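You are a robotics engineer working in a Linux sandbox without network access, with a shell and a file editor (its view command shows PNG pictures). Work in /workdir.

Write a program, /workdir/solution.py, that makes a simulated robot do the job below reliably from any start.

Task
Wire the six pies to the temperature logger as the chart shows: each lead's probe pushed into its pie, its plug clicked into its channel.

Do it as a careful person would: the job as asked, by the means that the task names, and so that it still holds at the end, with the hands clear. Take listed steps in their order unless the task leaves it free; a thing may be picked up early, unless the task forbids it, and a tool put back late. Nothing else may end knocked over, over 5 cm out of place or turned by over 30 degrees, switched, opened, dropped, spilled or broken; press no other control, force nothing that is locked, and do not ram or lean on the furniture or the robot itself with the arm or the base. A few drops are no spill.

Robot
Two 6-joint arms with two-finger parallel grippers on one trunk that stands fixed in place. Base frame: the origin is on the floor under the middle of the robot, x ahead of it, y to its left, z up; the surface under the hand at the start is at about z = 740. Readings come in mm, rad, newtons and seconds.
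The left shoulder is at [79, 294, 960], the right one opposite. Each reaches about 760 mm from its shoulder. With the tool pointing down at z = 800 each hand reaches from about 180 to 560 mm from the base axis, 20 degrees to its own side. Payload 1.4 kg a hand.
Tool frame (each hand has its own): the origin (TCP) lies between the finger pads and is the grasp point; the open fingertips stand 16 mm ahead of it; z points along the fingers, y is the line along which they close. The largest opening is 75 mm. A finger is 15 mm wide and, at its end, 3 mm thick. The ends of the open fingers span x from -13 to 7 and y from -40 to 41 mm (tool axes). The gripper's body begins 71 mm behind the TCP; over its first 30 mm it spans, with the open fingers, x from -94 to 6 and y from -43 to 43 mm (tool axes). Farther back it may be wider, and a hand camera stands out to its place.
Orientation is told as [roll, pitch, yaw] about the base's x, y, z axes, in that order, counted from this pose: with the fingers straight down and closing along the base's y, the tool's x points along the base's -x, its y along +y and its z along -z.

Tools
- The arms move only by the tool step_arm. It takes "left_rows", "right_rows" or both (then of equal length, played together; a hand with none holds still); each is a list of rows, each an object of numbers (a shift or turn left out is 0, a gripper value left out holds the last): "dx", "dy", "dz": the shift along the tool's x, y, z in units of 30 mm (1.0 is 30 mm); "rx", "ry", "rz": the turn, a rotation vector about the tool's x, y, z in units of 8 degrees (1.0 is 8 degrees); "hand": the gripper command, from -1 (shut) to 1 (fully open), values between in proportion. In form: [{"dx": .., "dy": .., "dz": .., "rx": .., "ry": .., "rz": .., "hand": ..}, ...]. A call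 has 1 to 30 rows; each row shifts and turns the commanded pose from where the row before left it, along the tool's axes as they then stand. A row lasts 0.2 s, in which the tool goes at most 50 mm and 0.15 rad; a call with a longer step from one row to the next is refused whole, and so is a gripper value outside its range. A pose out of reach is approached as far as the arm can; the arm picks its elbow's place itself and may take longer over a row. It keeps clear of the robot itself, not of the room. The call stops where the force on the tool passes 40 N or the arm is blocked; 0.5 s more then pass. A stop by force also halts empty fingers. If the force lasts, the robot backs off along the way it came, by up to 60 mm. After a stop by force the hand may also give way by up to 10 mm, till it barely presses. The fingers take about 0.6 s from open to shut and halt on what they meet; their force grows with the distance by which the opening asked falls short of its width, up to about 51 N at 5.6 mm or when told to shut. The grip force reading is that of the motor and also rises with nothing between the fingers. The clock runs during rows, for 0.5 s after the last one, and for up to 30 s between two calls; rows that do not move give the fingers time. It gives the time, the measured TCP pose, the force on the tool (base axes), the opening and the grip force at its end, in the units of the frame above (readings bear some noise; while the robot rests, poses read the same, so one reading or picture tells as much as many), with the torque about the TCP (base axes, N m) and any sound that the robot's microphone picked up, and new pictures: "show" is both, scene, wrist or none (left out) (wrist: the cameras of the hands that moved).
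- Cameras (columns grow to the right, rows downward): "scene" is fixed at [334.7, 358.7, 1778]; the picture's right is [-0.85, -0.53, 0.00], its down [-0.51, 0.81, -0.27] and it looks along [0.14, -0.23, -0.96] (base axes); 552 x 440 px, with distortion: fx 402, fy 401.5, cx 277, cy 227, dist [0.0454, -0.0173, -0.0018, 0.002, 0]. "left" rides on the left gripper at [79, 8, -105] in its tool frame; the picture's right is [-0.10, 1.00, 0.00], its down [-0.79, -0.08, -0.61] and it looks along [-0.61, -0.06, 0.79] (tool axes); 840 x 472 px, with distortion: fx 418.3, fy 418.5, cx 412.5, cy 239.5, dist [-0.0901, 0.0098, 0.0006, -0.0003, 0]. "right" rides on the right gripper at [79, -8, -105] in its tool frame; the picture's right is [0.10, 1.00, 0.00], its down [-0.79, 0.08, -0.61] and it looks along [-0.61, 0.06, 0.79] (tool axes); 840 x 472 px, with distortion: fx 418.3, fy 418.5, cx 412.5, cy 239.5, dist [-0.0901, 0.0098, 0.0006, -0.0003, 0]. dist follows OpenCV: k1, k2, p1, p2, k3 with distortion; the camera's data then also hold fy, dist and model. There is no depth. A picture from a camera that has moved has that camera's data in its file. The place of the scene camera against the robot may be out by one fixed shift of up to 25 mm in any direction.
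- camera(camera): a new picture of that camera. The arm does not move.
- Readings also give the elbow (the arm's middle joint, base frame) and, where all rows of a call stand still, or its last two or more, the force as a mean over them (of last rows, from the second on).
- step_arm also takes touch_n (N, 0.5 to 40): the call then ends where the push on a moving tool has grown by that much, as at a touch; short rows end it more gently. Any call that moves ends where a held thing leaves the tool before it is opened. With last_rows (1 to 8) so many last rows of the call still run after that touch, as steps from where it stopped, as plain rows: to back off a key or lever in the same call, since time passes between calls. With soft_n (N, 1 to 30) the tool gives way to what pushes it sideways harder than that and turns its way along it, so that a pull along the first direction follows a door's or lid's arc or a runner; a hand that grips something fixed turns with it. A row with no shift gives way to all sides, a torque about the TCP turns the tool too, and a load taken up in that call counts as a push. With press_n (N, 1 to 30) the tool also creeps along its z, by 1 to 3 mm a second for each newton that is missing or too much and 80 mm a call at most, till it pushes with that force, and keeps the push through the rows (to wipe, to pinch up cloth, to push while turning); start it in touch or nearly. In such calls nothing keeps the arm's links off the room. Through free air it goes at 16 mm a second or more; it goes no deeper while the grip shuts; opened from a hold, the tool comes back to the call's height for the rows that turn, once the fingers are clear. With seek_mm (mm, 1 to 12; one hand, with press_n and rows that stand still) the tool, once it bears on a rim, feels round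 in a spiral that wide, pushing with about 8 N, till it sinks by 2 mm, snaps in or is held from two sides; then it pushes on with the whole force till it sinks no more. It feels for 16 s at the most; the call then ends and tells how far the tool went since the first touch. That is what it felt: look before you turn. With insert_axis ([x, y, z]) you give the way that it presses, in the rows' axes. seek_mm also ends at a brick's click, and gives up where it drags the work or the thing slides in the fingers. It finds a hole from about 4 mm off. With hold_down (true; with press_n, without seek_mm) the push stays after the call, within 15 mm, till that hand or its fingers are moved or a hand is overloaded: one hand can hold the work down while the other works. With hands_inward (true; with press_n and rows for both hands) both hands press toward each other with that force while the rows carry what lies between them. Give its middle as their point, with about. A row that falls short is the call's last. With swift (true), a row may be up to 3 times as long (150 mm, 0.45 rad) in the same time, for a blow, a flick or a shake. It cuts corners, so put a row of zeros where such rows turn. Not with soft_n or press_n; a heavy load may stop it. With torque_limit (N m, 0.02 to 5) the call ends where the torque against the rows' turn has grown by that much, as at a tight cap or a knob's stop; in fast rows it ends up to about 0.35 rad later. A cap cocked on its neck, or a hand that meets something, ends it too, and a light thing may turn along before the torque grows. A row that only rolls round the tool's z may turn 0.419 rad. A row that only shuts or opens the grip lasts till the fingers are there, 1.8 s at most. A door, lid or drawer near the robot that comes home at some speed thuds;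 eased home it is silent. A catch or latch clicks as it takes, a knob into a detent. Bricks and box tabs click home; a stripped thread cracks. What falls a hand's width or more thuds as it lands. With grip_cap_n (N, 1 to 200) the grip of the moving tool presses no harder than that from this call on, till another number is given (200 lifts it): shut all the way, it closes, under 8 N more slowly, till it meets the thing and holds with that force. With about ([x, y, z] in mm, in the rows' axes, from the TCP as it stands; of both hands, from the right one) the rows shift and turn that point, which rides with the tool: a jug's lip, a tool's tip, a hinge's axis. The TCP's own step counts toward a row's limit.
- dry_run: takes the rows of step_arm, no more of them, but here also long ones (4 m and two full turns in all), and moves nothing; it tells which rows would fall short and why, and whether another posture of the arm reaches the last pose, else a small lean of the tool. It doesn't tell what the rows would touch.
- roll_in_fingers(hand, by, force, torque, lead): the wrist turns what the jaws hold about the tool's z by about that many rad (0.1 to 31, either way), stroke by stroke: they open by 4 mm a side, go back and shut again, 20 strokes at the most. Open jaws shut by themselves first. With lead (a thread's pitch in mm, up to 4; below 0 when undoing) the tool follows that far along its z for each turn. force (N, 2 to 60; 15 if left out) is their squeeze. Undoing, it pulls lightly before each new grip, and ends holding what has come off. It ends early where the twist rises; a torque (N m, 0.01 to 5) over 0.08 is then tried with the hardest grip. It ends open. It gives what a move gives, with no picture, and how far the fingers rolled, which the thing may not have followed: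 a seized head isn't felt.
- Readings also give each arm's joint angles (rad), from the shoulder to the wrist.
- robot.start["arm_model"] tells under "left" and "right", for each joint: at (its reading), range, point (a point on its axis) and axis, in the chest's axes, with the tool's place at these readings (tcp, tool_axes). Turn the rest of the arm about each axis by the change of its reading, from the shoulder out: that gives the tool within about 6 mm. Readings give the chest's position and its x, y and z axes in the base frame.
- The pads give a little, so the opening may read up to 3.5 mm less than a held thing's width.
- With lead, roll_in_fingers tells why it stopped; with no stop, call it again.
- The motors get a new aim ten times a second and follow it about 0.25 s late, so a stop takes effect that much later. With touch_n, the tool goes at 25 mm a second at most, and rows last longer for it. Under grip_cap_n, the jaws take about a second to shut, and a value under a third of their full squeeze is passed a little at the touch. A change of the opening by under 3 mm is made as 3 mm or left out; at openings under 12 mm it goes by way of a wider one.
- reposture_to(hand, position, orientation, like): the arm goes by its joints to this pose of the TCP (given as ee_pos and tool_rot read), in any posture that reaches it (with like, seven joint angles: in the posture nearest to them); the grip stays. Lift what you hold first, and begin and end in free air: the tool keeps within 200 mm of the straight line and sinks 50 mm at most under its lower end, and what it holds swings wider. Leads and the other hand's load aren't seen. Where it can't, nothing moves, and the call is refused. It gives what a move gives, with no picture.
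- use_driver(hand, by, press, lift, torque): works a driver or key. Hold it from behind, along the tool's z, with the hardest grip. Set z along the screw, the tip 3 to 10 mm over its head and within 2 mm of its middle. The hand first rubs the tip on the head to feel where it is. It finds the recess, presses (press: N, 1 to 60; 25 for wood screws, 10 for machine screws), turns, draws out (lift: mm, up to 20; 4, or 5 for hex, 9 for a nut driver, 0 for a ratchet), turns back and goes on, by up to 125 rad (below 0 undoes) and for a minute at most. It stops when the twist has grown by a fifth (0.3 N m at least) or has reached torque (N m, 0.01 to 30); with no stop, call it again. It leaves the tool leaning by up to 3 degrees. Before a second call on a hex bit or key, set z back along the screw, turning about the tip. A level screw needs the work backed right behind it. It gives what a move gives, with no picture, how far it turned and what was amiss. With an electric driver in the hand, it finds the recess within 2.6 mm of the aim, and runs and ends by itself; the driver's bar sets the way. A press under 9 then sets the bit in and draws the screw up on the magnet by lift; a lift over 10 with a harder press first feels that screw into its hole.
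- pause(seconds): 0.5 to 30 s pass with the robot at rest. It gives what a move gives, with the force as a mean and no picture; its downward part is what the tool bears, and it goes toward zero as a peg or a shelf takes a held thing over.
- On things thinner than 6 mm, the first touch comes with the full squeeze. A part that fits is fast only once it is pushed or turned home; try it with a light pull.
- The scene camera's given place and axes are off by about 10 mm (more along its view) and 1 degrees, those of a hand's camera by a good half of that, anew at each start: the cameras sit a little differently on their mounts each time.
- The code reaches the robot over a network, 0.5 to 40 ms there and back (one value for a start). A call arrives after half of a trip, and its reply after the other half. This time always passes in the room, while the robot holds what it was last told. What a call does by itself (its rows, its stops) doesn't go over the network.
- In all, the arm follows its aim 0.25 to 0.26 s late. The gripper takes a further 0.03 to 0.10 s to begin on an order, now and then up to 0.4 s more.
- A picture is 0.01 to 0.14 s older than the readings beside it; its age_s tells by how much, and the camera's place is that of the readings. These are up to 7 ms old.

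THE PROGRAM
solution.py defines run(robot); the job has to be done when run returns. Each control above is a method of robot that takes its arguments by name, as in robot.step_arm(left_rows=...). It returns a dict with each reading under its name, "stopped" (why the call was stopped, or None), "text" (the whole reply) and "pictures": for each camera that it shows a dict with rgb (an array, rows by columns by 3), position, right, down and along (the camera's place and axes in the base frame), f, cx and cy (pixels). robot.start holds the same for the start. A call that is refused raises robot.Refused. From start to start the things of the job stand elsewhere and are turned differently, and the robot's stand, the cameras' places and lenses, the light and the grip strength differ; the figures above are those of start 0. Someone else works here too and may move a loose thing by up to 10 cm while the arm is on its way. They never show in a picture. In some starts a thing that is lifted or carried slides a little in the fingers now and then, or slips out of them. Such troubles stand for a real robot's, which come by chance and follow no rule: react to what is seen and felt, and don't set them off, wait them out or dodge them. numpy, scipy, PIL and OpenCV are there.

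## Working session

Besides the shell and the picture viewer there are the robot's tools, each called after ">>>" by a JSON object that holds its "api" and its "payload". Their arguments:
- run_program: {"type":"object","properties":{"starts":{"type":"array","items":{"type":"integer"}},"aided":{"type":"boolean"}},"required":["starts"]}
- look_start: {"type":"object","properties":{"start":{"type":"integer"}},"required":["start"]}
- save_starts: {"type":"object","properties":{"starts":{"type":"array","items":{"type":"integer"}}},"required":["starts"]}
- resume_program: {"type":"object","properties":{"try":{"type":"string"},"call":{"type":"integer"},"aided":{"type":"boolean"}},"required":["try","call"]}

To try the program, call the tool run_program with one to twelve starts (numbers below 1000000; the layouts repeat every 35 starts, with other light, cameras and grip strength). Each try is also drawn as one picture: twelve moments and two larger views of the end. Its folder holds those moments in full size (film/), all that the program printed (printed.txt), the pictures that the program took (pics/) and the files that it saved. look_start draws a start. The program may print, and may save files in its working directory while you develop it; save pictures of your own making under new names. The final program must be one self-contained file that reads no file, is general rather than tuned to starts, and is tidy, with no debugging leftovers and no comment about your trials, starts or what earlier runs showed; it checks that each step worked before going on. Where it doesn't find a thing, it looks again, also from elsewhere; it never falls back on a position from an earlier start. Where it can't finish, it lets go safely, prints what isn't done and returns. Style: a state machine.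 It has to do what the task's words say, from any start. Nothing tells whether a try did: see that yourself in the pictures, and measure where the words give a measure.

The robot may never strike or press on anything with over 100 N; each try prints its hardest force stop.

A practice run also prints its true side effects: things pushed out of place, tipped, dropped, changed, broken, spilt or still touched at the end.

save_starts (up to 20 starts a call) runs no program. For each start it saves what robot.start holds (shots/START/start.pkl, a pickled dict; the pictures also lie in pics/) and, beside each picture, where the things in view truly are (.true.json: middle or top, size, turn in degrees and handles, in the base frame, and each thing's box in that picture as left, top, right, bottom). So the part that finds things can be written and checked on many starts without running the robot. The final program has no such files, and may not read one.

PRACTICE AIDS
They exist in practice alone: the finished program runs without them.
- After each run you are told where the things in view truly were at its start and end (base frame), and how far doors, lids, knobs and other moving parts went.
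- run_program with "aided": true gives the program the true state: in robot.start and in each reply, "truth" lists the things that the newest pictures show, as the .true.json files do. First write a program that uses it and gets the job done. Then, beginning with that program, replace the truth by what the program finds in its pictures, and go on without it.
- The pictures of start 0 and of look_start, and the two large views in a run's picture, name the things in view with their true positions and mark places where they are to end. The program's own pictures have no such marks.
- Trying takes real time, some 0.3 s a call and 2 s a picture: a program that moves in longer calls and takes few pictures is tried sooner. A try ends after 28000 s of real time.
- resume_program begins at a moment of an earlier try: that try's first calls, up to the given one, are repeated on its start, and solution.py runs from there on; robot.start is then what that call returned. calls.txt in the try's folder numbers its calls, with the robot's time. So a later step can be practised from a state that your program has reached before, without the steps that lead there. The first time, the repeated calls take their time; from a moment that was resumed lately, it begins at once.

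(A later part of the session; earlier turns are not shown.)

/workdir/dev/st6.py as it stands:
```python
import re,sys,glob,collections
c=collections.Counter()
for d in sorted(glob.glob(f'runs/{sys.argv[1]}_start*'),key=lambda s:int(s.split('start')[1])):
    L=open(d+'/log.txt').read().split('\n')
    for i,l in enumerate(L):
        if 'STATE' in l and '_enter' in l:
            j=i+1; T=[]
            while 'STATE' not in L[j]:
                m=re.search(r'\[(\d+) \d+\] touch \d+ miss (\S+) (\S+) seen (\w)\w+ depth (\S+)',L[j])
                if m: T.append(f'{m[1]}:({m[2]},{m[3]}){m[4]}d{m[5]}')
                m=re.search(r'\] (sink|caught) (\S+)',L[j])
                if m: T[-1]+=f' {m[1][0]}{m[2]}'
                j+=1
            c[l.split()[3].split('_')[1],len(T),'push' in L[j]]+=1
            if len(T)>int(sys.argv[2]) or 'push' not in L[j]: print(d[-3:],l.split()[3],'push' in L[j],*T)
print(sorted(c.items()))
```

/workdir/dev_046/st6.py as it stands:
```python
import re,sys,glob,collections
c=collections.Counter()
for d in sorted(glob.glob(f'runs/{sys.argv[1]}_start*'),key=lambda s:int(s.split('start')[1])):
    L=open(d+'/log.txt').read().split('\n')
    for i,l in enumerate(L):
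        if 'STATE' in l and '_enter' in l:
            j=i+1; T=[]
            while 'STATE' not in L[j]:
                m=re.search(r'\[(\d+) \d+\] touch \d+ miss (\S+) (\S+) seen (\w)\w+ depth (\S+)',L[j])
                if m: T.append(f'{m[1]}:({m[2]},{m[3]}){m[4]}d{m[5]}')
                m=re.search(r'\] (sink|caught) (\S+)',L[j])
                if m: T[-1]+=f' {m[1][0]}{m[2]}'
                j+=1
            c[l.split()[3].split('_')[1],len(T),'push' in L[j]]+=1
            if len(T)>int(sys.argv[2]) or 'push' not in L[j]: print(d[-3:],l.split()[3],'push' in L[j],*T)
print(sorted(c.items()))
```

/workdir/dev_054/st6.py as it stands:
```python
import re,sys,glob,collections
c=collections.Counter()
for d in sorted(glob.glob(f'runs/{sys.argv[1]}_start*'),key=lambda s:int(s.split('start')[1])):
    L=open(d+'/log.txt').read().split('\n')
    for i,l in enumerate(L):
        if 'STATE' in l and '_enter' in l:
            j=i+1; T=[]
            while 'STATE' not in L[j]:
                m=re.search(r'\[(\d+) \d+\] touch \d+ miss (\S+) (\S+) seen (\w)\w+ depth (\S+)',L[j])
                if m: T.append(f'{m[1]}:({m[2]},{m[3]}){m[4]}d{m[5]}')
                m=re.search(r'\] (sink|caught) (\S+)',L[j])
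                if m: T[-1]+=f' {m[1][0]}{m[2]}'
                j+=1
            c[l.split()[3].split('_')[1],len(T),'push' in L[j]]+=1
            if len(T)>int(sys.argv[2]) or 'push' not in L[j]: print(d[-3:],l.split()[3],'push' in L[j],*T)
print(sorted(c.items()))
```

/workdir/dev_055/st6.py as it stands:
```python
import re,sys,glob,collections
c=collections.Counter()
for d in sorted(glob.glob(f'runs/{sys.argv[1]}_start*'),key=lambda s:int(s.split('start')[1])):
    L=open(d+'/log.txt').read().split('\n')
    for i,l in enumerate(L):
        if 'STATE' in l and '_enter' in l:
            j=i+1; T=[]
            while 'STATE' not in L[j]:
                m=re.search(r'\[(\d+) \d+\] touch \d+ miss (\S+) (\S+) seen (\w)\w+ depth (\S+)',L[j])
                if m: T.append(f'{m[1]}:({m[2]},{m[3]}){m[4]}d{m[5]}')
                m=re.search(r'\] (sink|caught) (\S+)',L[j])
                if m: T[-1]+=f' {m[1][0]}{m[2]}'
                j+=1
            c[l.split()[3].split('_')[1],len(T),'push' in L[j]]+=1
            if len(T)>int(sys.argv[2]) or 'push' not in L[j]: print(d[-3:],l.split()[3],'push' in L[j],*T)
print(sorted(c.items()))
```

```bash
cd /workdir; python3 dev/st6.py 059 4 | cut -c1-420; grep -E "brush" runs/059_start640/log.txt | head -30 | cut -c1-100; grep -n -A30 -m1 "STATE black_probe_hover" runs/059_start640/log.txt | grep -v -E "nudge|as before" | cut -c1-170
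```

```text
638 black_probe_enter False
638 purple_probe_enter True 554:(-0.9,1.8)Td1.9 558:(1.1,-2.7)Td2.0 562:(-0.9,2.6)Td-0.0 566:(1.9,-2.5)Td-0.4 572:(2.7,0.6)Td5.2 s6.5 c3.1 c5.0
640 black_probe_enter False 120:(-3.9,-0.6)Td1.2 124:(-0.1,-0.9)Td0.8 130:(-1.6,0.7)Td0.6 s1.8 138:(2.7,0.6)Td1.2 144:(-0.9,-2.5)Td0.3 148:(4.3,0.3)Td0.6 154:(5.8,-2.2)Td1.2 160:(-4.0,4.4)Td0.3
640 black_probe_enter False 174:(-3.6,-2.6)Td0.6 178:(-0.7,-2.9)Td1.3 182:(-1.1,4.0)Td-0.6 186:(3.1,-2.3)Td0.6 192:(-2.3,1.1)Td-0.5 198:(5.5,-2.1)Td0.7 204:(4.8,1.4)Td1.3 210:(-2.7,-1.6)Td-0.2
640 black_probe_enter False 226:(-2.4,1.7)Td3.6 230:(2.9,-3.3)Td6.3 234:(-0.6,2.6)Td-0.8 238:(2.2,-3.0)Td1.0 242:(-0.5,2.1)Td-1.4 248:(5.7,-3.2)Td0.5 252:(5.6,2.8)Td-0.1 256:(-3.6,1.2)Td-1.2
640 purple_probe_enter False 716:(-5.8,0.4)Td0.9 720:(1.2,-0.8)Td1.2 726:(-1.6,-0.5)Td0.4 732:(3.6,0.4)Td0.9 738:(-3.2,0.7)Td0.4 742:(5.6,-1.0)Td1.4 748:(7.0,-2.4)Td1.3 754:(-3.3,4.1)Td0.2
640 purple_probe_enter False 768:(-1.4,0.8)Td0.6 772:(1.2,-1.5)Td0.6 s2.2 780:(1.4,3.8)Td0.9 784:(-0.2,-3.0)Td-0.1 788:(0.0,0.5)Td-0.4 794:(2.9,-1.6)Td1.2 800:(6.6,0.1)Td1.0 806:(-3.8,1.7)Td0.1
640 purple_probe_enter False 820:(-4.6,0.1)Td1.2 824:(0.8,-2.4)Td1.3 s1.7 832:(2.6,-0.2)Td1.6 s2.7 840:(2.4,1.0)Td1.5 s2.2 848:(-2.1,0.5)Td1.7 s3.3 856:(8.2,-2.4)Td3.1 s4.0 864:(6.6,-1.7)Td2.4 s3.6 872:(-3.6,3.1)Td3.0
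640 purple_probe_enter False
645 black_probe_enter True 118:(-8.0,-1.6)Td-0.1 122:(1.2,0.5)Td-0.3 128:(-0.8,-2.9)Td-0.2 132:(2.1,3.0)Td-0.1 136:(-1.1,-2.4)Td0.2 142:(3.0,-0.5)Td-0.4 148:(6.8,-0.3)Td-0.1 154:(2.0,0.6)Td3.4 s9.4 c3.4 c5.8
646 white_probe_enter True 275:(-8.8,2.4)Td-2.0 279:(0.6,-2.1)Td0.3 285:(0.3,2.9)Td0.5 289:(3.3,-2.6)Td0.0 293:(2.2,0.7)Td4.3 s7.8 c2.2 c4.4
646 purple_probe_enter True 537:(-6.6,0.8)Td0.3 541:(0.5,-2.2)Td-0.0 547:(-0.0,0.6)Td0.2 553:(1.3,0.2)Td0.1 559:(-1.9,-1.3)Td0.2 565:(4.0,-0.4)Td0.2 571:(7.0,0.5)Td0.3 577:(-2.9,1.3)Td2.3 s8.0 c2.1 c6.0
[(('plug', 2, True), 57), (('plug', 3, True), 7), (('plug', 4, True), 1), (('probe', 0, False), 2), (('probe', 2, True), 56), (('probe', 3, True), 3), (('probe', 4, True), 1), (('probe', 5, True), 2), (('probe', 8, False), 6), (('probe', 8, True), 2)]
[115 104] brush 1.9 room 0.32
[116 108] brushed [-0.7  1.3 -2.6] [2.8 3.9 0.3]
[169 157] brush 0.1 room 0.28
[170 162] brushed [ 0.1 -1.2 -3.4] [ 1.7  4.4 -0.3]
[221 211] brush 3.7 room 0.27
[222 215] brushed [ 1.2 -0.6 -4.4] [-3.8 -3.5 -1.3]
[325 318] brush -0.4 room 0.33
[326 323] brushed [-0.3  1.7  1.8] [5.4 6.6 0. ]
[401 390] brush 2.7 room -0.14
[402 394] brushed [-0.7 -2.   0.7] [-5.6 -5.3 -0.4]
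[472 458] brush 4.6 room 0.39
[473 463] brushed [ 2.1 -0.2 -0.7] [0.8 3.4 0.4]
[552 532] brush 0.5 room 0.26
[553 537] brushed [-2.9  1.  -3.4] [2.  3.  0.2]
[631 605] brush 3.2 room 0.42
[632 609] brushed [ 0.6 -3.3 -1.5] [-0.2 -0.7 -0.8]
[711 678] brush 4.6 room 0.54
[712 683] brushed [0.4 1.3 0.9] [ 3.1  3.8 -0.4]
[763 731] brush 0.4 room 0.49
[764 736] brushed [-0.4 -1.2  1.4] [2.3 4.1 0. ]
[815 784] brush 1.5 room 0.51
[816 788] brushed [ 1.5 -0.4 -0.6] [4.5 3.5 0.6]
[937 908] brush 7.0 room 0.59
[938 911] brushed [-13.6  -9.8  -1.3] [-0.1  0.  -0.4]
[1018 980] brush -0.1 room 0.71
[1019 985] brushed [-2.1 -2.7 -0.8] [-2.3  0.4  1.7]
[1097 1053] brush -1.2 room 0.30
[1098 1058] brushed [-0.5 -0.1 -0.7] [-2.2  1.7  0.3]
[1177 1124] brush 1.5 room 0.55
[1178 1129] brushed [ 0.5  0.6 -1.2] [-2.3  1.5  0.5]
50:[107 96] STATE black_probe_hover cpu7
51-[107 96] stance [49.5  0. ] merit 1.00
52-[110 99] marks 1 [3, 1, 0] [3, 1, 0] [ 0.6 -1.   0.6  0.1] merit 11.9
53-[110 99] STATE black_probe_enter cpu7
55-[112 100] in hand [0.3 0.2 9.8] swing 40.1 skew 0.0 farther 2.8 q0.76 gain-0.01 seen0.76 w10.4 needle 1.00
57-[112 100] marks 1 [3, 1, 0] [3, 1, 0] [ 0.3 -0.7 -0.3  0. ] merit 12.0
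58-[115 104] brush 1.9 room 0.32
59-[116 108] brushed [-0.7  1.3 -2.6] [2.8 3.9 0.3]
60-[120 112] in hand [ 2.8  0.1 10.4] swing 37.2 skew 0.4 farther -1.6 q0.70 gain-0.04 seen0.75 w10.4 needle 1.00
62-[120 112] marks 1 [3, 0] [3, 0] [-3.8  2.  -0.5  0.5] merit 7.3
63-[120 112] touch 0 miss -3.9 -0.6 seen True depth 1.2 by reading [-4.2 -4.9  1.2] [-0.1 -0.6  3.7]
64-[124 115] in hand [ 2.8  0.1 10.4] swing 36.4 skew 0.4 farther -1.3 q0.72 gain-0.01 seen0.76 w10.4 needle 1.00
66-[124 115] marks 1 [3, 0] [3, 0] [-1.2 -0.4 -0.4  0.4] merit 7.9
67-[124 115] touch 1 miss -0.1 -0.9 seen True depth 0.8 by reading [ 0.5 -1.6  0.8] [1.1 1.1 5.4]
68-[126 118] stir 0.5 [-0.4 -0.3  0.2] [0.9 0.5 2.2]
69-[130 121] in hand [ 2.6  0.1 10.3] swing 37.6 skew 0.5 farther -1.2 q0.71 gain-0.05 seen0.76 w10.4 needle 1.00
71-[130 121] marks 1 [3, 0] [3, 0] [-0.3 -0.1  0.2  0.3] merit 8.0
72-[130 121] touch 2 miss -1.6 0.7 seen True depth 0.6 by reading [-1.4  0.5 -0.2] [-3.8 -4.9  2.9]
73-[132 124] stir 1.3 [-0.8 -0.2  0.3] [0.7 0.3 3.2]
74-[134 125] sink 1.8 [1.3 1.3 7.2]
75-[138 128] in hand [ 2.3  0.1 10.3] swing 38.3 skew 0.5 farther -1.0 q0.74 gain-0.04 seen0.75 w10.4 needle 1.00
77-[138 128] marks 1 [3, 0] [3, 0] [ 0.5 -1.2 -0.5 -0.1] merit 7.9
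78-[138 128] touch 3 miss 2.7 0.6 seen True depth 1.2 by reading [3.2 1.7 0.6] [-4.1 -4.8  2.4]
79-[140 131] stir 0.3 [-0.3  2.5  0. ] [-1.7 -2.8  2.8]
80-[144 134] in hand [ 2.7  0.1 10.3] swing 37.8 skew 0.7 farther -1.5 q0.71 gain-0.00 seen0.75 w10.4 needle 1.00
```

```bash
cd /workdir; cat > dev/t82.py <<'E'
import sys,glob,cv2,numpy as np
rows=[]
for a in sys.argv[1:]:
    run,lo,hi=a.split(':'); ims=[]
    for f in sorted(glob.glob(f"runs/{run.replace('_','_start')}/dbg/*_touch.png")):
        n=int(f.split('/')[-1][:4])
        if int(lo)<=n<=int(hi):
            im=cv2.imread(f)[60:300,180:340]; im=cv2.resize(im,None,fx=1.3,fy=1.3,interpolation=cv2.INTER_CUBIC); cv2.putText(im,f'{run[4:]} {n}',(3,13),0,.45,(0,255,255),1); ims.append(im)
    ims=(ims+[ims[0]*0]*8)[:8]; rows.append(np.hstack(ims))
cv2.imwrite('tmp/m.png',np.vstack(rows))
E
python3 dev/t82.py 059_640:120:160 059_640:716:754 059_646:537:577
```

```text
(no output)
```

View /workdir/tmp/m.png

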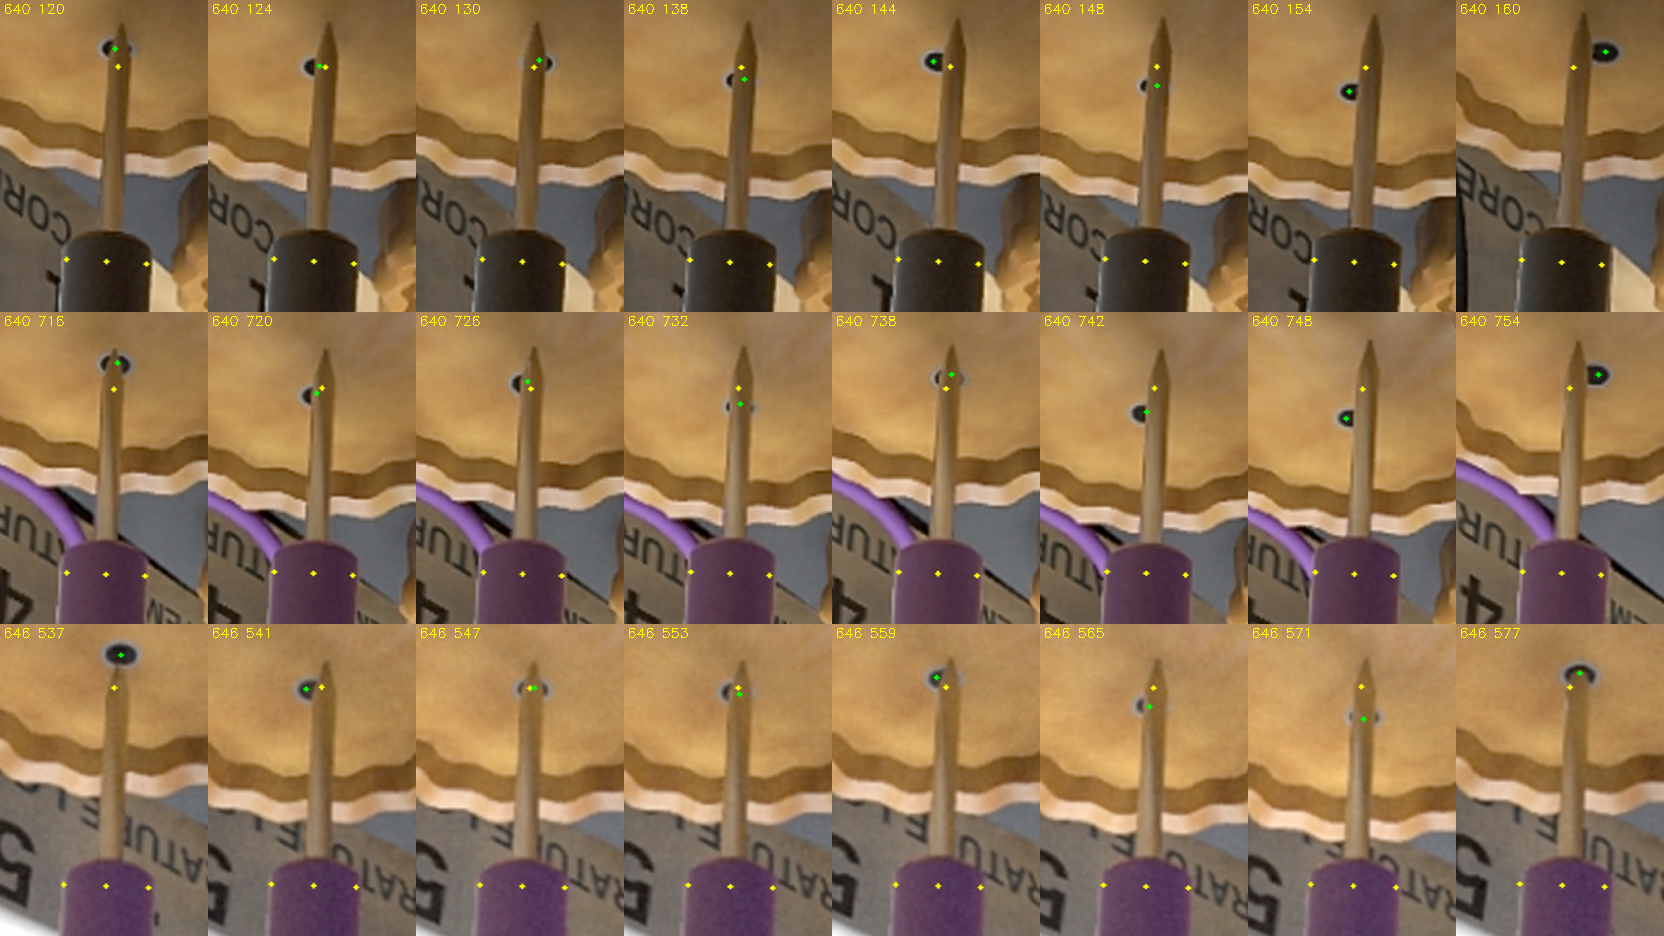

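```bash
cd /workdir; grep -E "in hand|as before|slipped|STATE|side|swing" runs/059_start640/log.txt | awk -F'[][ ]+' '$2>85 && $2<125 || $2>685 && $2<721' | cut -c1-150; python3 - <<'E'
import cv2,glob,numpy as np
ims=[]
for f in sorted(glob.glob('runs/059_start640/dbg/*_hand.png')):
    n=int(f.split('/')[-1][:4])
    if 100<=n<=124 or 700<=n<=720:
        im=cv2.imread(f)[0:400,120:280]; im=cv2.resize(im,None,fx=1.3,fy=1.3,interpolation=cv2.INTER_CUBIC); cv2.putText(im,f'{n}',(3,13),0,.45,(0,255,255),1); ims.append(im)
cv2.imwrite('tmp/m.png',np.hstack(ims))
E
```

```text
[91 77] STATE black_probe_lift cpu6
[93 78] in hand [ 0.7  0.  10.1] swing 90.7 skew -0.2 farther 2.2 q0.86 gain0.01 seen0.78 w10.4 needle 1.00
[93 78] STATE black_probe_swing cpu6
[93 78] swings [-2.0, 0.9, 1.0, 1.0, 1.0, 1.0, 1.0, 1.0, 1.0, 1.0, 1.0, 0.9, 0.8] 24 33 59
[96 84] watch [2.5 0.1 5.5] swing 86.7 q0.58 seen1.00 w10.4
[100 88] watch [1.6 0.6 5.7] swing 55.5 q0.72 seen1.00 w11.2
[102 89] watch [1.9 0.3 5.1] swing 37.3 q0.66 seen1.00 w11.2
[105 92] watch [2.2 0.5 4.9] swing 38.2 q0.64 seen1.00 w10.4
[107 96] in hand [0.8 0.2 9.9] swing 37.6 skew 0.0 farther 3.1 q0.80 gain0.09 seen0.77 w10.4 needle 1.00
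[107 96] STATE black_probe_hover cpu7
[110 99] STATE black_probe_enter cpu7
[112 100] in hand [0.3 0.2 9.8] swing 40.1 skew 0.0 farther 2.8 q0.76 gain-0.01 seen0.76 w10.4 needle 1.00
[112 100] as before [ 1.6 -0.  -1.8]
[120 112] in hand [ 2.8  0.1 10.4] swing 37.2 skew 0.4 farther -1.6 q0.70 gain-0.04 seen0.75 w10.4 needle 1.00
[120 112] as before [1.6 0.3 0.7]
[124 115] in hand [ 2.8  0.1 10.4] swing 36.4 skew 0.4 farther -1.3 q0.72 gain-0.01 seen0.76 w10.4 needle 1.00
[124 115] as before [0.9 0.3 1.3]
[687 652] STATE purple_probe_lift cpu30
[689 654] in hand [ 0.3  0.1 10.1] swing 90.5 skew 0.4 farther 2.7 q0.68 gain0.02 seen0.79 w10.4 needle 1.00
[689 654] STATE purple_probe_swing cpu30
[689 654] swings [1.0, 1.0, 1.0, 1.0, 1.0, 1.0, 1.0, 1.0, 1.0, 1.0, 1.0, 1.0, 1.0] 21 31 59
[692 660] watch [2.8 1.2 6.3] swing 89.3 q0.69 seen1.00 w10.4
[696 663] watch [1.4 1.6 6.1] swing 58.5 q0.86 seen1.00 w11.2
[698 665] watch [0.7 1.7 4.1] swing 32.1 q0.82 seen1.00 w11.2
[701 667] watch [1.7 2.4 6.2] swing 33.4 q0.68 seen1.00 w10.4
[703 672] in hand [ 0.   0.3 11.2] swing 34.8 skew -0.6 farther 3.6 q0.68 gain0.22 seen0.80 w10.4 needle 1.00
[703 672] STATE purple_probe_hover cpu31
[706 674] STATE purple_probe_enter cpu31
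[708 675] in hand [ 0.6  0.2 11.3] swing 34.2 skew -0.5 farther 1.3 q0.51 gain-0.03 seen0.78 w10.4 needle 1.00
[708 675] as before [ 0.  -0.   0.6]
[716 686] in hand [ 1.5  0.2 11.5] swing 36.8 skew -0.6 farther -1.2 q0.56 gain0.02 seen0.77 w10.4 needle 1.00
[716 686] as before [ 3.2 -0.2 -0.9]
[720 690] in hand [ 1.9  0.1 11.7] swing 35.0 skew -0.4 farther -1.9 q0.58 gain0.03 seen0.76 w10.4 needle 1.00
[720 690] as before [2.1 0.  0.4]
```

View /workdir/tmp/m.png

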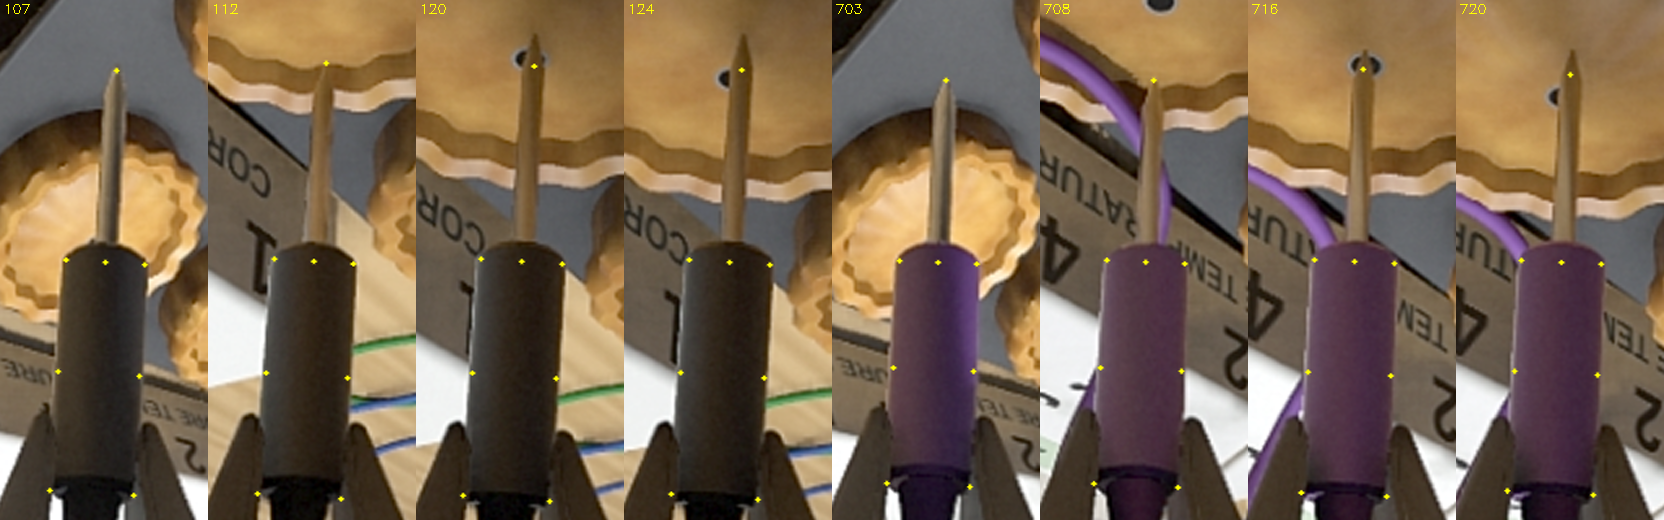

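```bash
cd /workdir; wc -l dev/p*.py; cat dev/p7_insert.py
```

```text
   327 dev/p1_geom.py
   384 dev/p2_arm.py
   320 dev/p3_ends.py
   312 dev/p4_survey.py
   316 dev/p5_pick.py
   152 dev/p6_pivot.py
   299 dev/p7_insert.py
   245 dev/p8_job.py
    12 dev/pic.py
    13 dev/plot.py
  2380 total


# ---------------------------------------------------------------- putting an end into its hole

FEELING_FORCE = 4.0
TESTING_FORCE = {"plug": 10.0, "probe": 5.5}
# Where the tip is set down, one touch after the other: beyond the hole as the camera sees it, and to its side.
TOUCHES = np.array([[5, 0, 0], [0, 0, 0], [0, 0, 0], [-2, 0, 0], [2, 0, 0], [-4, 1, 0], [-6, 0, 0], [4, -1, 0]])
BRUSHED = {"plug": (26, 17, 0), "probe": (35, 35, 0)}       # half axes of the patch that is cleared of leads round a hole
OVER_ENDS, OVER_LEADS = 915, 1020        # heights of the TCP that clear the standing ends, and any loop of their leads


def upright_pose(held, tip, stance):
    """Pose of the hand that holds an end with its tip at a point.

    A stance is the hand's compass direction and the degrees by which the end leans from upright along it."""
    yaw, lean = np.moveaxis(stance, -1, 0)
    R = leaning(yaw, swing_of(held))
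    R = rot(np.radians(lean)[..., None] * R[..., 1]) @ rot(np.cross(turn(R, held.axis), -UP)) @ R
    return tip - turn(R, held.tip), R


def stances(rig, arm, held, index, leans=(0,)):
    """Stances over a hole, and their merit: 1 with ample room, 0 or less with none."""
    hole, offsets = rig.holes[index], np.array(list(itertools.product(range(-40, 41, 10), leans)), float)
    options = offsets + [heading(hole - arm.base), 0]
    over = lambda height: upright_pose(held, hole + height * UP, options)
    depth = PIN_LENGTH[held.kind]
    q, room = arm.reading_for(*over(-depth - 12))[2:]
    room = np.minimum(room, arm.room(*over(25)))
    gap = hand_clearance(rig, *over(-depth), RELEASE_OPENING)
    cramped = np.clip(.05 - room_from_frame(*arm.pushing(q, -20 * UP, held.tip), arm.side), 0, .15)
    merit = np.minimum(np.minimum((room - .02) / .07, (gap + 8) / 16), 1) - np.abs(offsets) @ [.005, .25]
    return options, np.where(room > .005, merit - 3 * cramped * np.clip(merit, 0, 1), -2)


def plan_swing(rig, arm, held, index):
    """The least swing that will do for a hole, the one that suits it best, and the largest."""
    swings = np.arange(22, 59, 3)
    merit = stances(rig, arm, swung(held, swings[:, None]), index)[1].max(1)
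    good = swings[merit > min(.05, merit.max() - .3)]
    least, most = good.min() - 1, good.max() + 1
    wanted = min(max(31, least + 9), least + .45 * (most - least))
    H.log("swings", merit.round(1).tolist(), least, wanted, most)  # dev
    return min(least, wanted - 5), wanted, min(most + 1, max(42, wanted + 7))


def choose_stance(rig, arm, held, index, tried):
    """The best stance over a hole, if possible one that differs from those that were tried."""
    hole = rig.holes[index]
    options, merit = stances(rig, arm, held, index, leans=(0, -2.5, 2.5, -4.5, 4.5))
    worn = sum(np.abs(options[:, 0] - stance[0]) < 15 for stance in tried)
    for k in np.argsort(.6 * worn - merit)[:20]:
        H.log("stance", options[k], f"merit {merit[k]:.2f}")  # dev
        heights = 26, -PIN_LENGTH[held.kind] - 15
        if merit[k] > -.8 and arm.reaches(*(upright_pose(held, hole + height * UP, options[k]) for height in heights)):
            return options[k]
    raise Trouble("the hand has no room over the hole")


def hover(rig, arm, held, index, tried):
    """Bring the held end upright over its hole, wherever that is now; the hole's place and the stance."""
    top, moved = rig.tops[index // 6], True
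    low = np.interp(swing_of(held), (42, 54), (26, 16))      # any higher, the hole would be out of the picture
    for _ in range(4):
        hole, stance = rig.holes[index], choose_stance(rig, arm, held, index, tried)
        nearer = hole - 60 * unit((hole - arm.base) * [1, 1, 0])
        over = lambda height: nearest_in_reach(arm, *upright_pose(held, hole + height * UP, stance),
                                               upright_pose(swung(held, 55), nearer + height * UP, stance))
        if rig.standing:
            arm.move(over(80), over(50), over(low))
        else:
            p, R = arm.pose          # a low way drags the lead's other end least
            arm.move(nearest_in_reach(arm, np.r_[p[:2], over(26)[0][2]], R, over(26)), over(26), over(low))
        seen = top.sight(arm.look(), index, hole)
        if not moved or seen is not None and norm(seen - hole) < 8:
            return hole if seen is None else seen, stance
        arm.move(over(80), viewpoint(arm, np.r_[top.pose[:2], top.z], 290, stance[0], 15, ahead=14))
        top.track(arm.look())
        moved = norm(rig.holes[index] - hole) > 5
    raise Trouble("the %s keeps moving" % top.name)


def tip_of(arm, held):
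    return held.carried(*arm.pose).tip


def lift_off(arm, height):
    """Read positions that take the tool straight up to a height."""
    p = arm.read_pose[0]
    return np.array([p] + [np.r_[p[:2], height]] * 2)


def touch_down(arm, held, p, R):
    """Set the tip down at a read pose and lean on it lightly.

    It comes in from one side each time, so that the joints' friction and play act alike."""
    way_in = np.array([[-4, 5, 9], [-4, 5, 9], [0, 0, 6], [0, 0, 3], [0, 0, 0], [0, 0, -3], [0, 0, -3]])
    way_in = p + way_in @ about_z(heading(p - arm.base)).T
    arm.press((np.vstack([lift_off(arm, p[2] + 9), way_in]), R), np.zeros(3))
    arm.press(arm.read_pose, [-FEELING_FORCE * UP] * 2, held.tip)


def brush_aside(arm, held, top, p, R, level):
    """Take the tip from a read pose round the hole, just above the top, so that no lead stays to be pinched there."""
    touch_down(arm, held, p, R)
    p = np.r_[p[:2], arm.read_pose[0][2] + max(level - tip_of(arm, held)[2] + 1, 2)]
    spiral = np.r_[.2, .45, .75, np.ones(13), .6, .2][:, None] * about_z(30 * np.arange(18))[..., 0]
    spiral = spiral * BRUSHED[held.kind] @ about_z(top.pose[2]).T
    spiral[-3:, 2] = 3
    room = np.minimum(arm.kin.solve(p + spiral, R, arm.q)[1], room_from_frame(p + spiral, R, arm.side))
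    H.log("brush", f"{level - tip_of(arm, held)[2]:.1f} room {room.min():.2f}")  # dev
    spiral[room < .03] *= .35
    arm.press((np.vstack([lift_off(arm, p[2]), p + spiral]), R), np.zeros(3))
    H.log("brushed", arm.read_pose[0] - p - spiral[-1], arm.force)  # dev


def is_caught(arm, held):
    """Whether the tip stays put when it is pushed to either side with hardly any weight on it."""
    p, R = arm.read_pose
    for sign, limit in ((1, 9), (-1, 13)):
        before = arm.read_pose[0]
        arm.press((p, R), [3 * sign * R[:, 1] - 1.5 * UP] * 2, held.tip)
        H.log("caught", f"{abs((arm.read_pose[0] - before) @ R[:, 1]):.1f}", arm.read_pose[0] - p, arm.force)  # dev
        if abs((arm.read_pose[0] - before) @ R[:, 1]) > limit:
            return False
    arm.press((p, R), [-FEELING_FORCE * UP] * 2, held.tip)
    return True


def works_in(arm, held, level, miss):
    """Stir the tip toward a hole close by and push on it; whether it sinks below the top's level and is held there."""
    down, depth = -FEELING_FORCE * UP, lambda: level - tip_of(arm, held)[2]
    p, R = arm.read_pose
    if depth() < 5:
        sideways = np.r_[np.linspace(1.2, 2.2, 8), 0][:, None] * about_z(45 * np.arange(9))[..., 0]
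        arm.press((p + np.clip(miss, -2, 2), R), down + sideways, held.tip)
        H.log("stir", f"{depth():.1f}", arm.read_pose[0] - p, arm.force)  # dev
    if depth() < 1:
        return False
    p, R = arm.read_pose
    arm.press((p - 2.5 * UP, R), [-TESTING_FORCE[held.kind] * UP] * 3, held.tip)
    H.log("sink", f"{depth():.1f}", arm.force)  # dev
    return arm.rig.snapped or depth() > 4.5 and is_caught(arm, held)


def enter(rig, arm, colour, held, index, hole, stance):
    """Try to bring the tip of the held end into its hole; the end in the tool frame, and whether it is in.

    The tip is first set down just beyond the hole, where the camera sees both on one level.
    Each further touch is aimed by what the last one missed."""
    top = rig.tops[index // 6]
    arm.nudge(*upright_pose(held, hole + 13 * UP, stance))
    view = arm.look()
    held, seen = in_hand_again(view, colour, held), top.sight(view, index, hole)
    hole = hole if seen is None else seen
    H.draw(view, [held.carried(*arm.pose)], "aim", 130, 2, [hole])  # dev
    axes, level = about_z(heading(hole - view.pos)), hole[2]
    p, R = arm.reading_near(*upright_pose(held, hole, stance))
    brush_aside(arm, held, top, p, R, level)
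    for count, offset in enumerate(TOUCHES @ axes.T):
        touch_down(arm, held, p + offset, R)
        view = arm.look()
        held = in_hand_again(view, colour, held)
        tip = tip_of(arm, held)
        seen = top.sight(view, index, hole)
        before = hole  # dev
        if seen is not None:
            hole = view.on_plane(view.project(seen), tip[2])
        miss = np.clip(hole - tip, -10, 10) * [1, 1, 0]
        ahead, aside, _ = miss @ axes
        H.log("touch", count, f"miss {ahead:.1f} {aside:.1f} seen {seen is not None} depth {level - tip[2]:.1f} by reading", (before - tip) @ axes, arm.force)  # dev
        H.draw(view, [held.carried(*arm.pose)], "touch", 130, 2, [tip + miss])  # dev
        if seen is not None and (ahead < -3 or abs(aside) > 2.5):
            level = tip[2]
        elif (count or held.kind == "probe" and level - tip[2] > 4) and works_in(arm, held, level, miss):
            return held, True
        p = p + offset + miss
    arm.press((lift_off(arm, p[2] + 15), R), np.zeros(3))
    return held, False


def strokes(kind, far_to_go):
    """The pushes that take an end home: force, and for each row a lean, its direction and a share of sideways force.

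    Leaning takes a binding end through the line of its hole. While it has far to go, that is done gently
    and a little at a time, for the tool lurches aside if it sinks far at once."""
    for force in (12, 16, 20) if kind == "plug" else (8, 12, 16, 20):
        yield (force,)
        for lean, way in itertools.product((3, 5, 7), range(180, 540, 60)):
            if kind == "probe" and force in (12, 16) and far_to_go():
                yield force - 1, (lean, lean), way
    sway, row = np.r_[.5, np.ones(14), .5, 0], np.arange(17)
    for force in (20, 24, 28, 32):
        yield force, 2.5 * sway, 75 * row, .25 * sway[:, None] * about_z(30 * row - 90)[..., 0]


def push_home(rig, arm, held, index):
    """Push an entered end down, harder and harder, until it snaps in and once more; whether it did."""
    p, R = arm.read_pose
    tip, axes = R @ held.tip, about_z(heading(np.cross(R[:, 1], UP)))
    to_go = lambda: held.carried(*arm.pose).front[2] - rig.holes[index, 2]

    def press(force, lean=(0, 0, 0), way=0, sideways=np.zeros(3), ahead=2):
        leans = rot(np.radians(lean)[:, None] * about_z(way)[..., 0] @ axes.T)
        places = np.r_[p[:2], arm.read_pose[0][2] - ahead] + tip - leans @ tip
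        reply = arm.press((places, leans @ R), -force * (UP + sideways @ axes.T), held.tip)
        H.log("press", force, f"depth {PIN_LENGTH[held.kind] - to_go():.1f}", arm.read_pose[0] - p, arm.force, len(lean), reply["stopped"], rig.snapped, *(lean[0], way) if len(lean) == 2 else ())  # dev
        return holding(arm) and not reply["stopped"] and norm((arm.read_pose[0] - places[-1])[:2]) < 7 + force / 4

    for force, *sway in strokes(held.kind, lambda: to_go() > 14):
        if not press(force, *sway):
            break
        if rig.snapped:
            press(min(force + 4, max(force, 24)))
            break
        if held.kind == "probe" and to_go() > PIN_LENGTH["probe"] - 5.5:
            press(4, ahead=0)
            raise Trouble("the needle does not go in")
    if holding(arm):
        if force > 12 and arm.force[2] > force / 2:
            press(force / 2, ahead=0)
        press(4, ahead=0)
    arm.relax()
    return rig.snapped


def take_again(rig, arm, colour, held, index, tip):
    """Grip an end that stands part of the way in its hole; the end in the tool frame, or None if it is not there."""
    held = swung(End(held.kind, GRIP + GRIP_TO_FRONT[held.kind] * UP, UP), swing_of(held))
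    stance = choose_stance(rig, arm, held, index, [])
    for back in (110, 45, 22, 8, 0):
        p, R = upright_pose(held, tip, stance)
        if back > 40:
            arm.move(nearest_in_reach(arm, p - back * R[:, 2], R, (p, R)), step=22, opening=RELEASE_OPENING + 4)
        else:
            arm.settle(p - back * R[:, 2], R, tolerance=1.2, rounds=2)
        if 0 < back < 100:
            view, spans = arm.look(), (4 + back // 3, 3 + back // 6)
            found = standing_end(view, colour, held.kind, tip + PIN_LENGTH[held.kind] * UP, spans)
            H.log("standing", back, found.tip - tip, f"q{found.quality:.2f}")  # dev
            H.draw(view, [found], "standing", 100)  # dev
            if found.quality < .35:
                return None
            tip = found.tip
    arm.stay(opening=0, grip_cap_n=FULL_GRIP)
    return in_hand(arm.look(), colour, held, (6, 3, 1, 0, 1), (4, 2.5, 2, .7, 2), trust=.5)


def withdraw(arm):
    """Open the fingers and draw them back along their length, so that they slip out from under any lead."""
    arm.stay(2, opening=RELEASE_OPENING)
    p, R = arm.pose
    drawn = lambda height: nearest_in_reach(arm, p + R[:, 2] * height / R[2, 2], R, (p + height * UP, R))
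    arm.move(drawn(18), step=12)
    arm.move(drawn(45), drawn(OVER_ENDS - p[2]), step=22)


def rise(arm, height):
    """Take the hand up to a height, and somewhat back along its fingers, so that a lead on them slips off their tips."""
    p, R = arm.pose
    way = UP - R[:, 2]
    easy = np.r_[arm.base[:2] + 280 * unit((p - arm.base)[:2]), height], leaning(heading(np.cross(R[:, 1], UP)), 25)
    arm.move(nearest_in_reach(arm, p + way * max(height - p[2], 0) / way[2], R, easy), step=22)


def draw_out(arm):
    """Lift the held end straight up, out of any hole that it is in; whether it came."""
    p, R = arm.pose
    for height in (12, 25, 40):
        arm.nudge(p + height * UP, R, free=False)
        if arm.pose[0][2] - p[2] < height - 11:
            return False
    return True


def tip_logger(rig, arm, held, flat, forces):
    """Pull a plug that is fast in the logger toward the robot, so that the logger's rear comes off the table.

    flat is the read pose at which it stands flat. The forces follow each other until it has tipped far enough."""
    back, leftward, _ = about_z(rig.logger[2]).T
    moved = lambda: (flat[0] - arm.read_pose[0]) @ back
    for force in forces:
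        tipped = rot(-leftward * np.clip(moved() + force / 3, 0, 18) / 70) @ flat[1]
        arm.press((flat[0], tipped), [force * (.5 * UP - back)] * 2, held.grip)
        H.log("tip", force, arm.read_pose[0] - flat[0], arm.force, arm.torque * 10, np.degrees(rotvec(arm.read_pose[1] @ flat[1].T)), arm.width)  # dev
        if force > forces[0] and moved() > 15 or not holding(arm):
            break


def tow(arm, way):
    """Draw the held end along just over the table, unless its lead holds it back; whether it came."""
    p, R = arm.pose
    for distance in range(18, 91, 18):
        arm.nudge(p + distance * way, R, free=False)
        H.log("tow", distance, arm.pose[0] - p, arm.force)  # dev
        if (arm.pose[0] - p) @ way < distance - 25:
            return False
    return True
```

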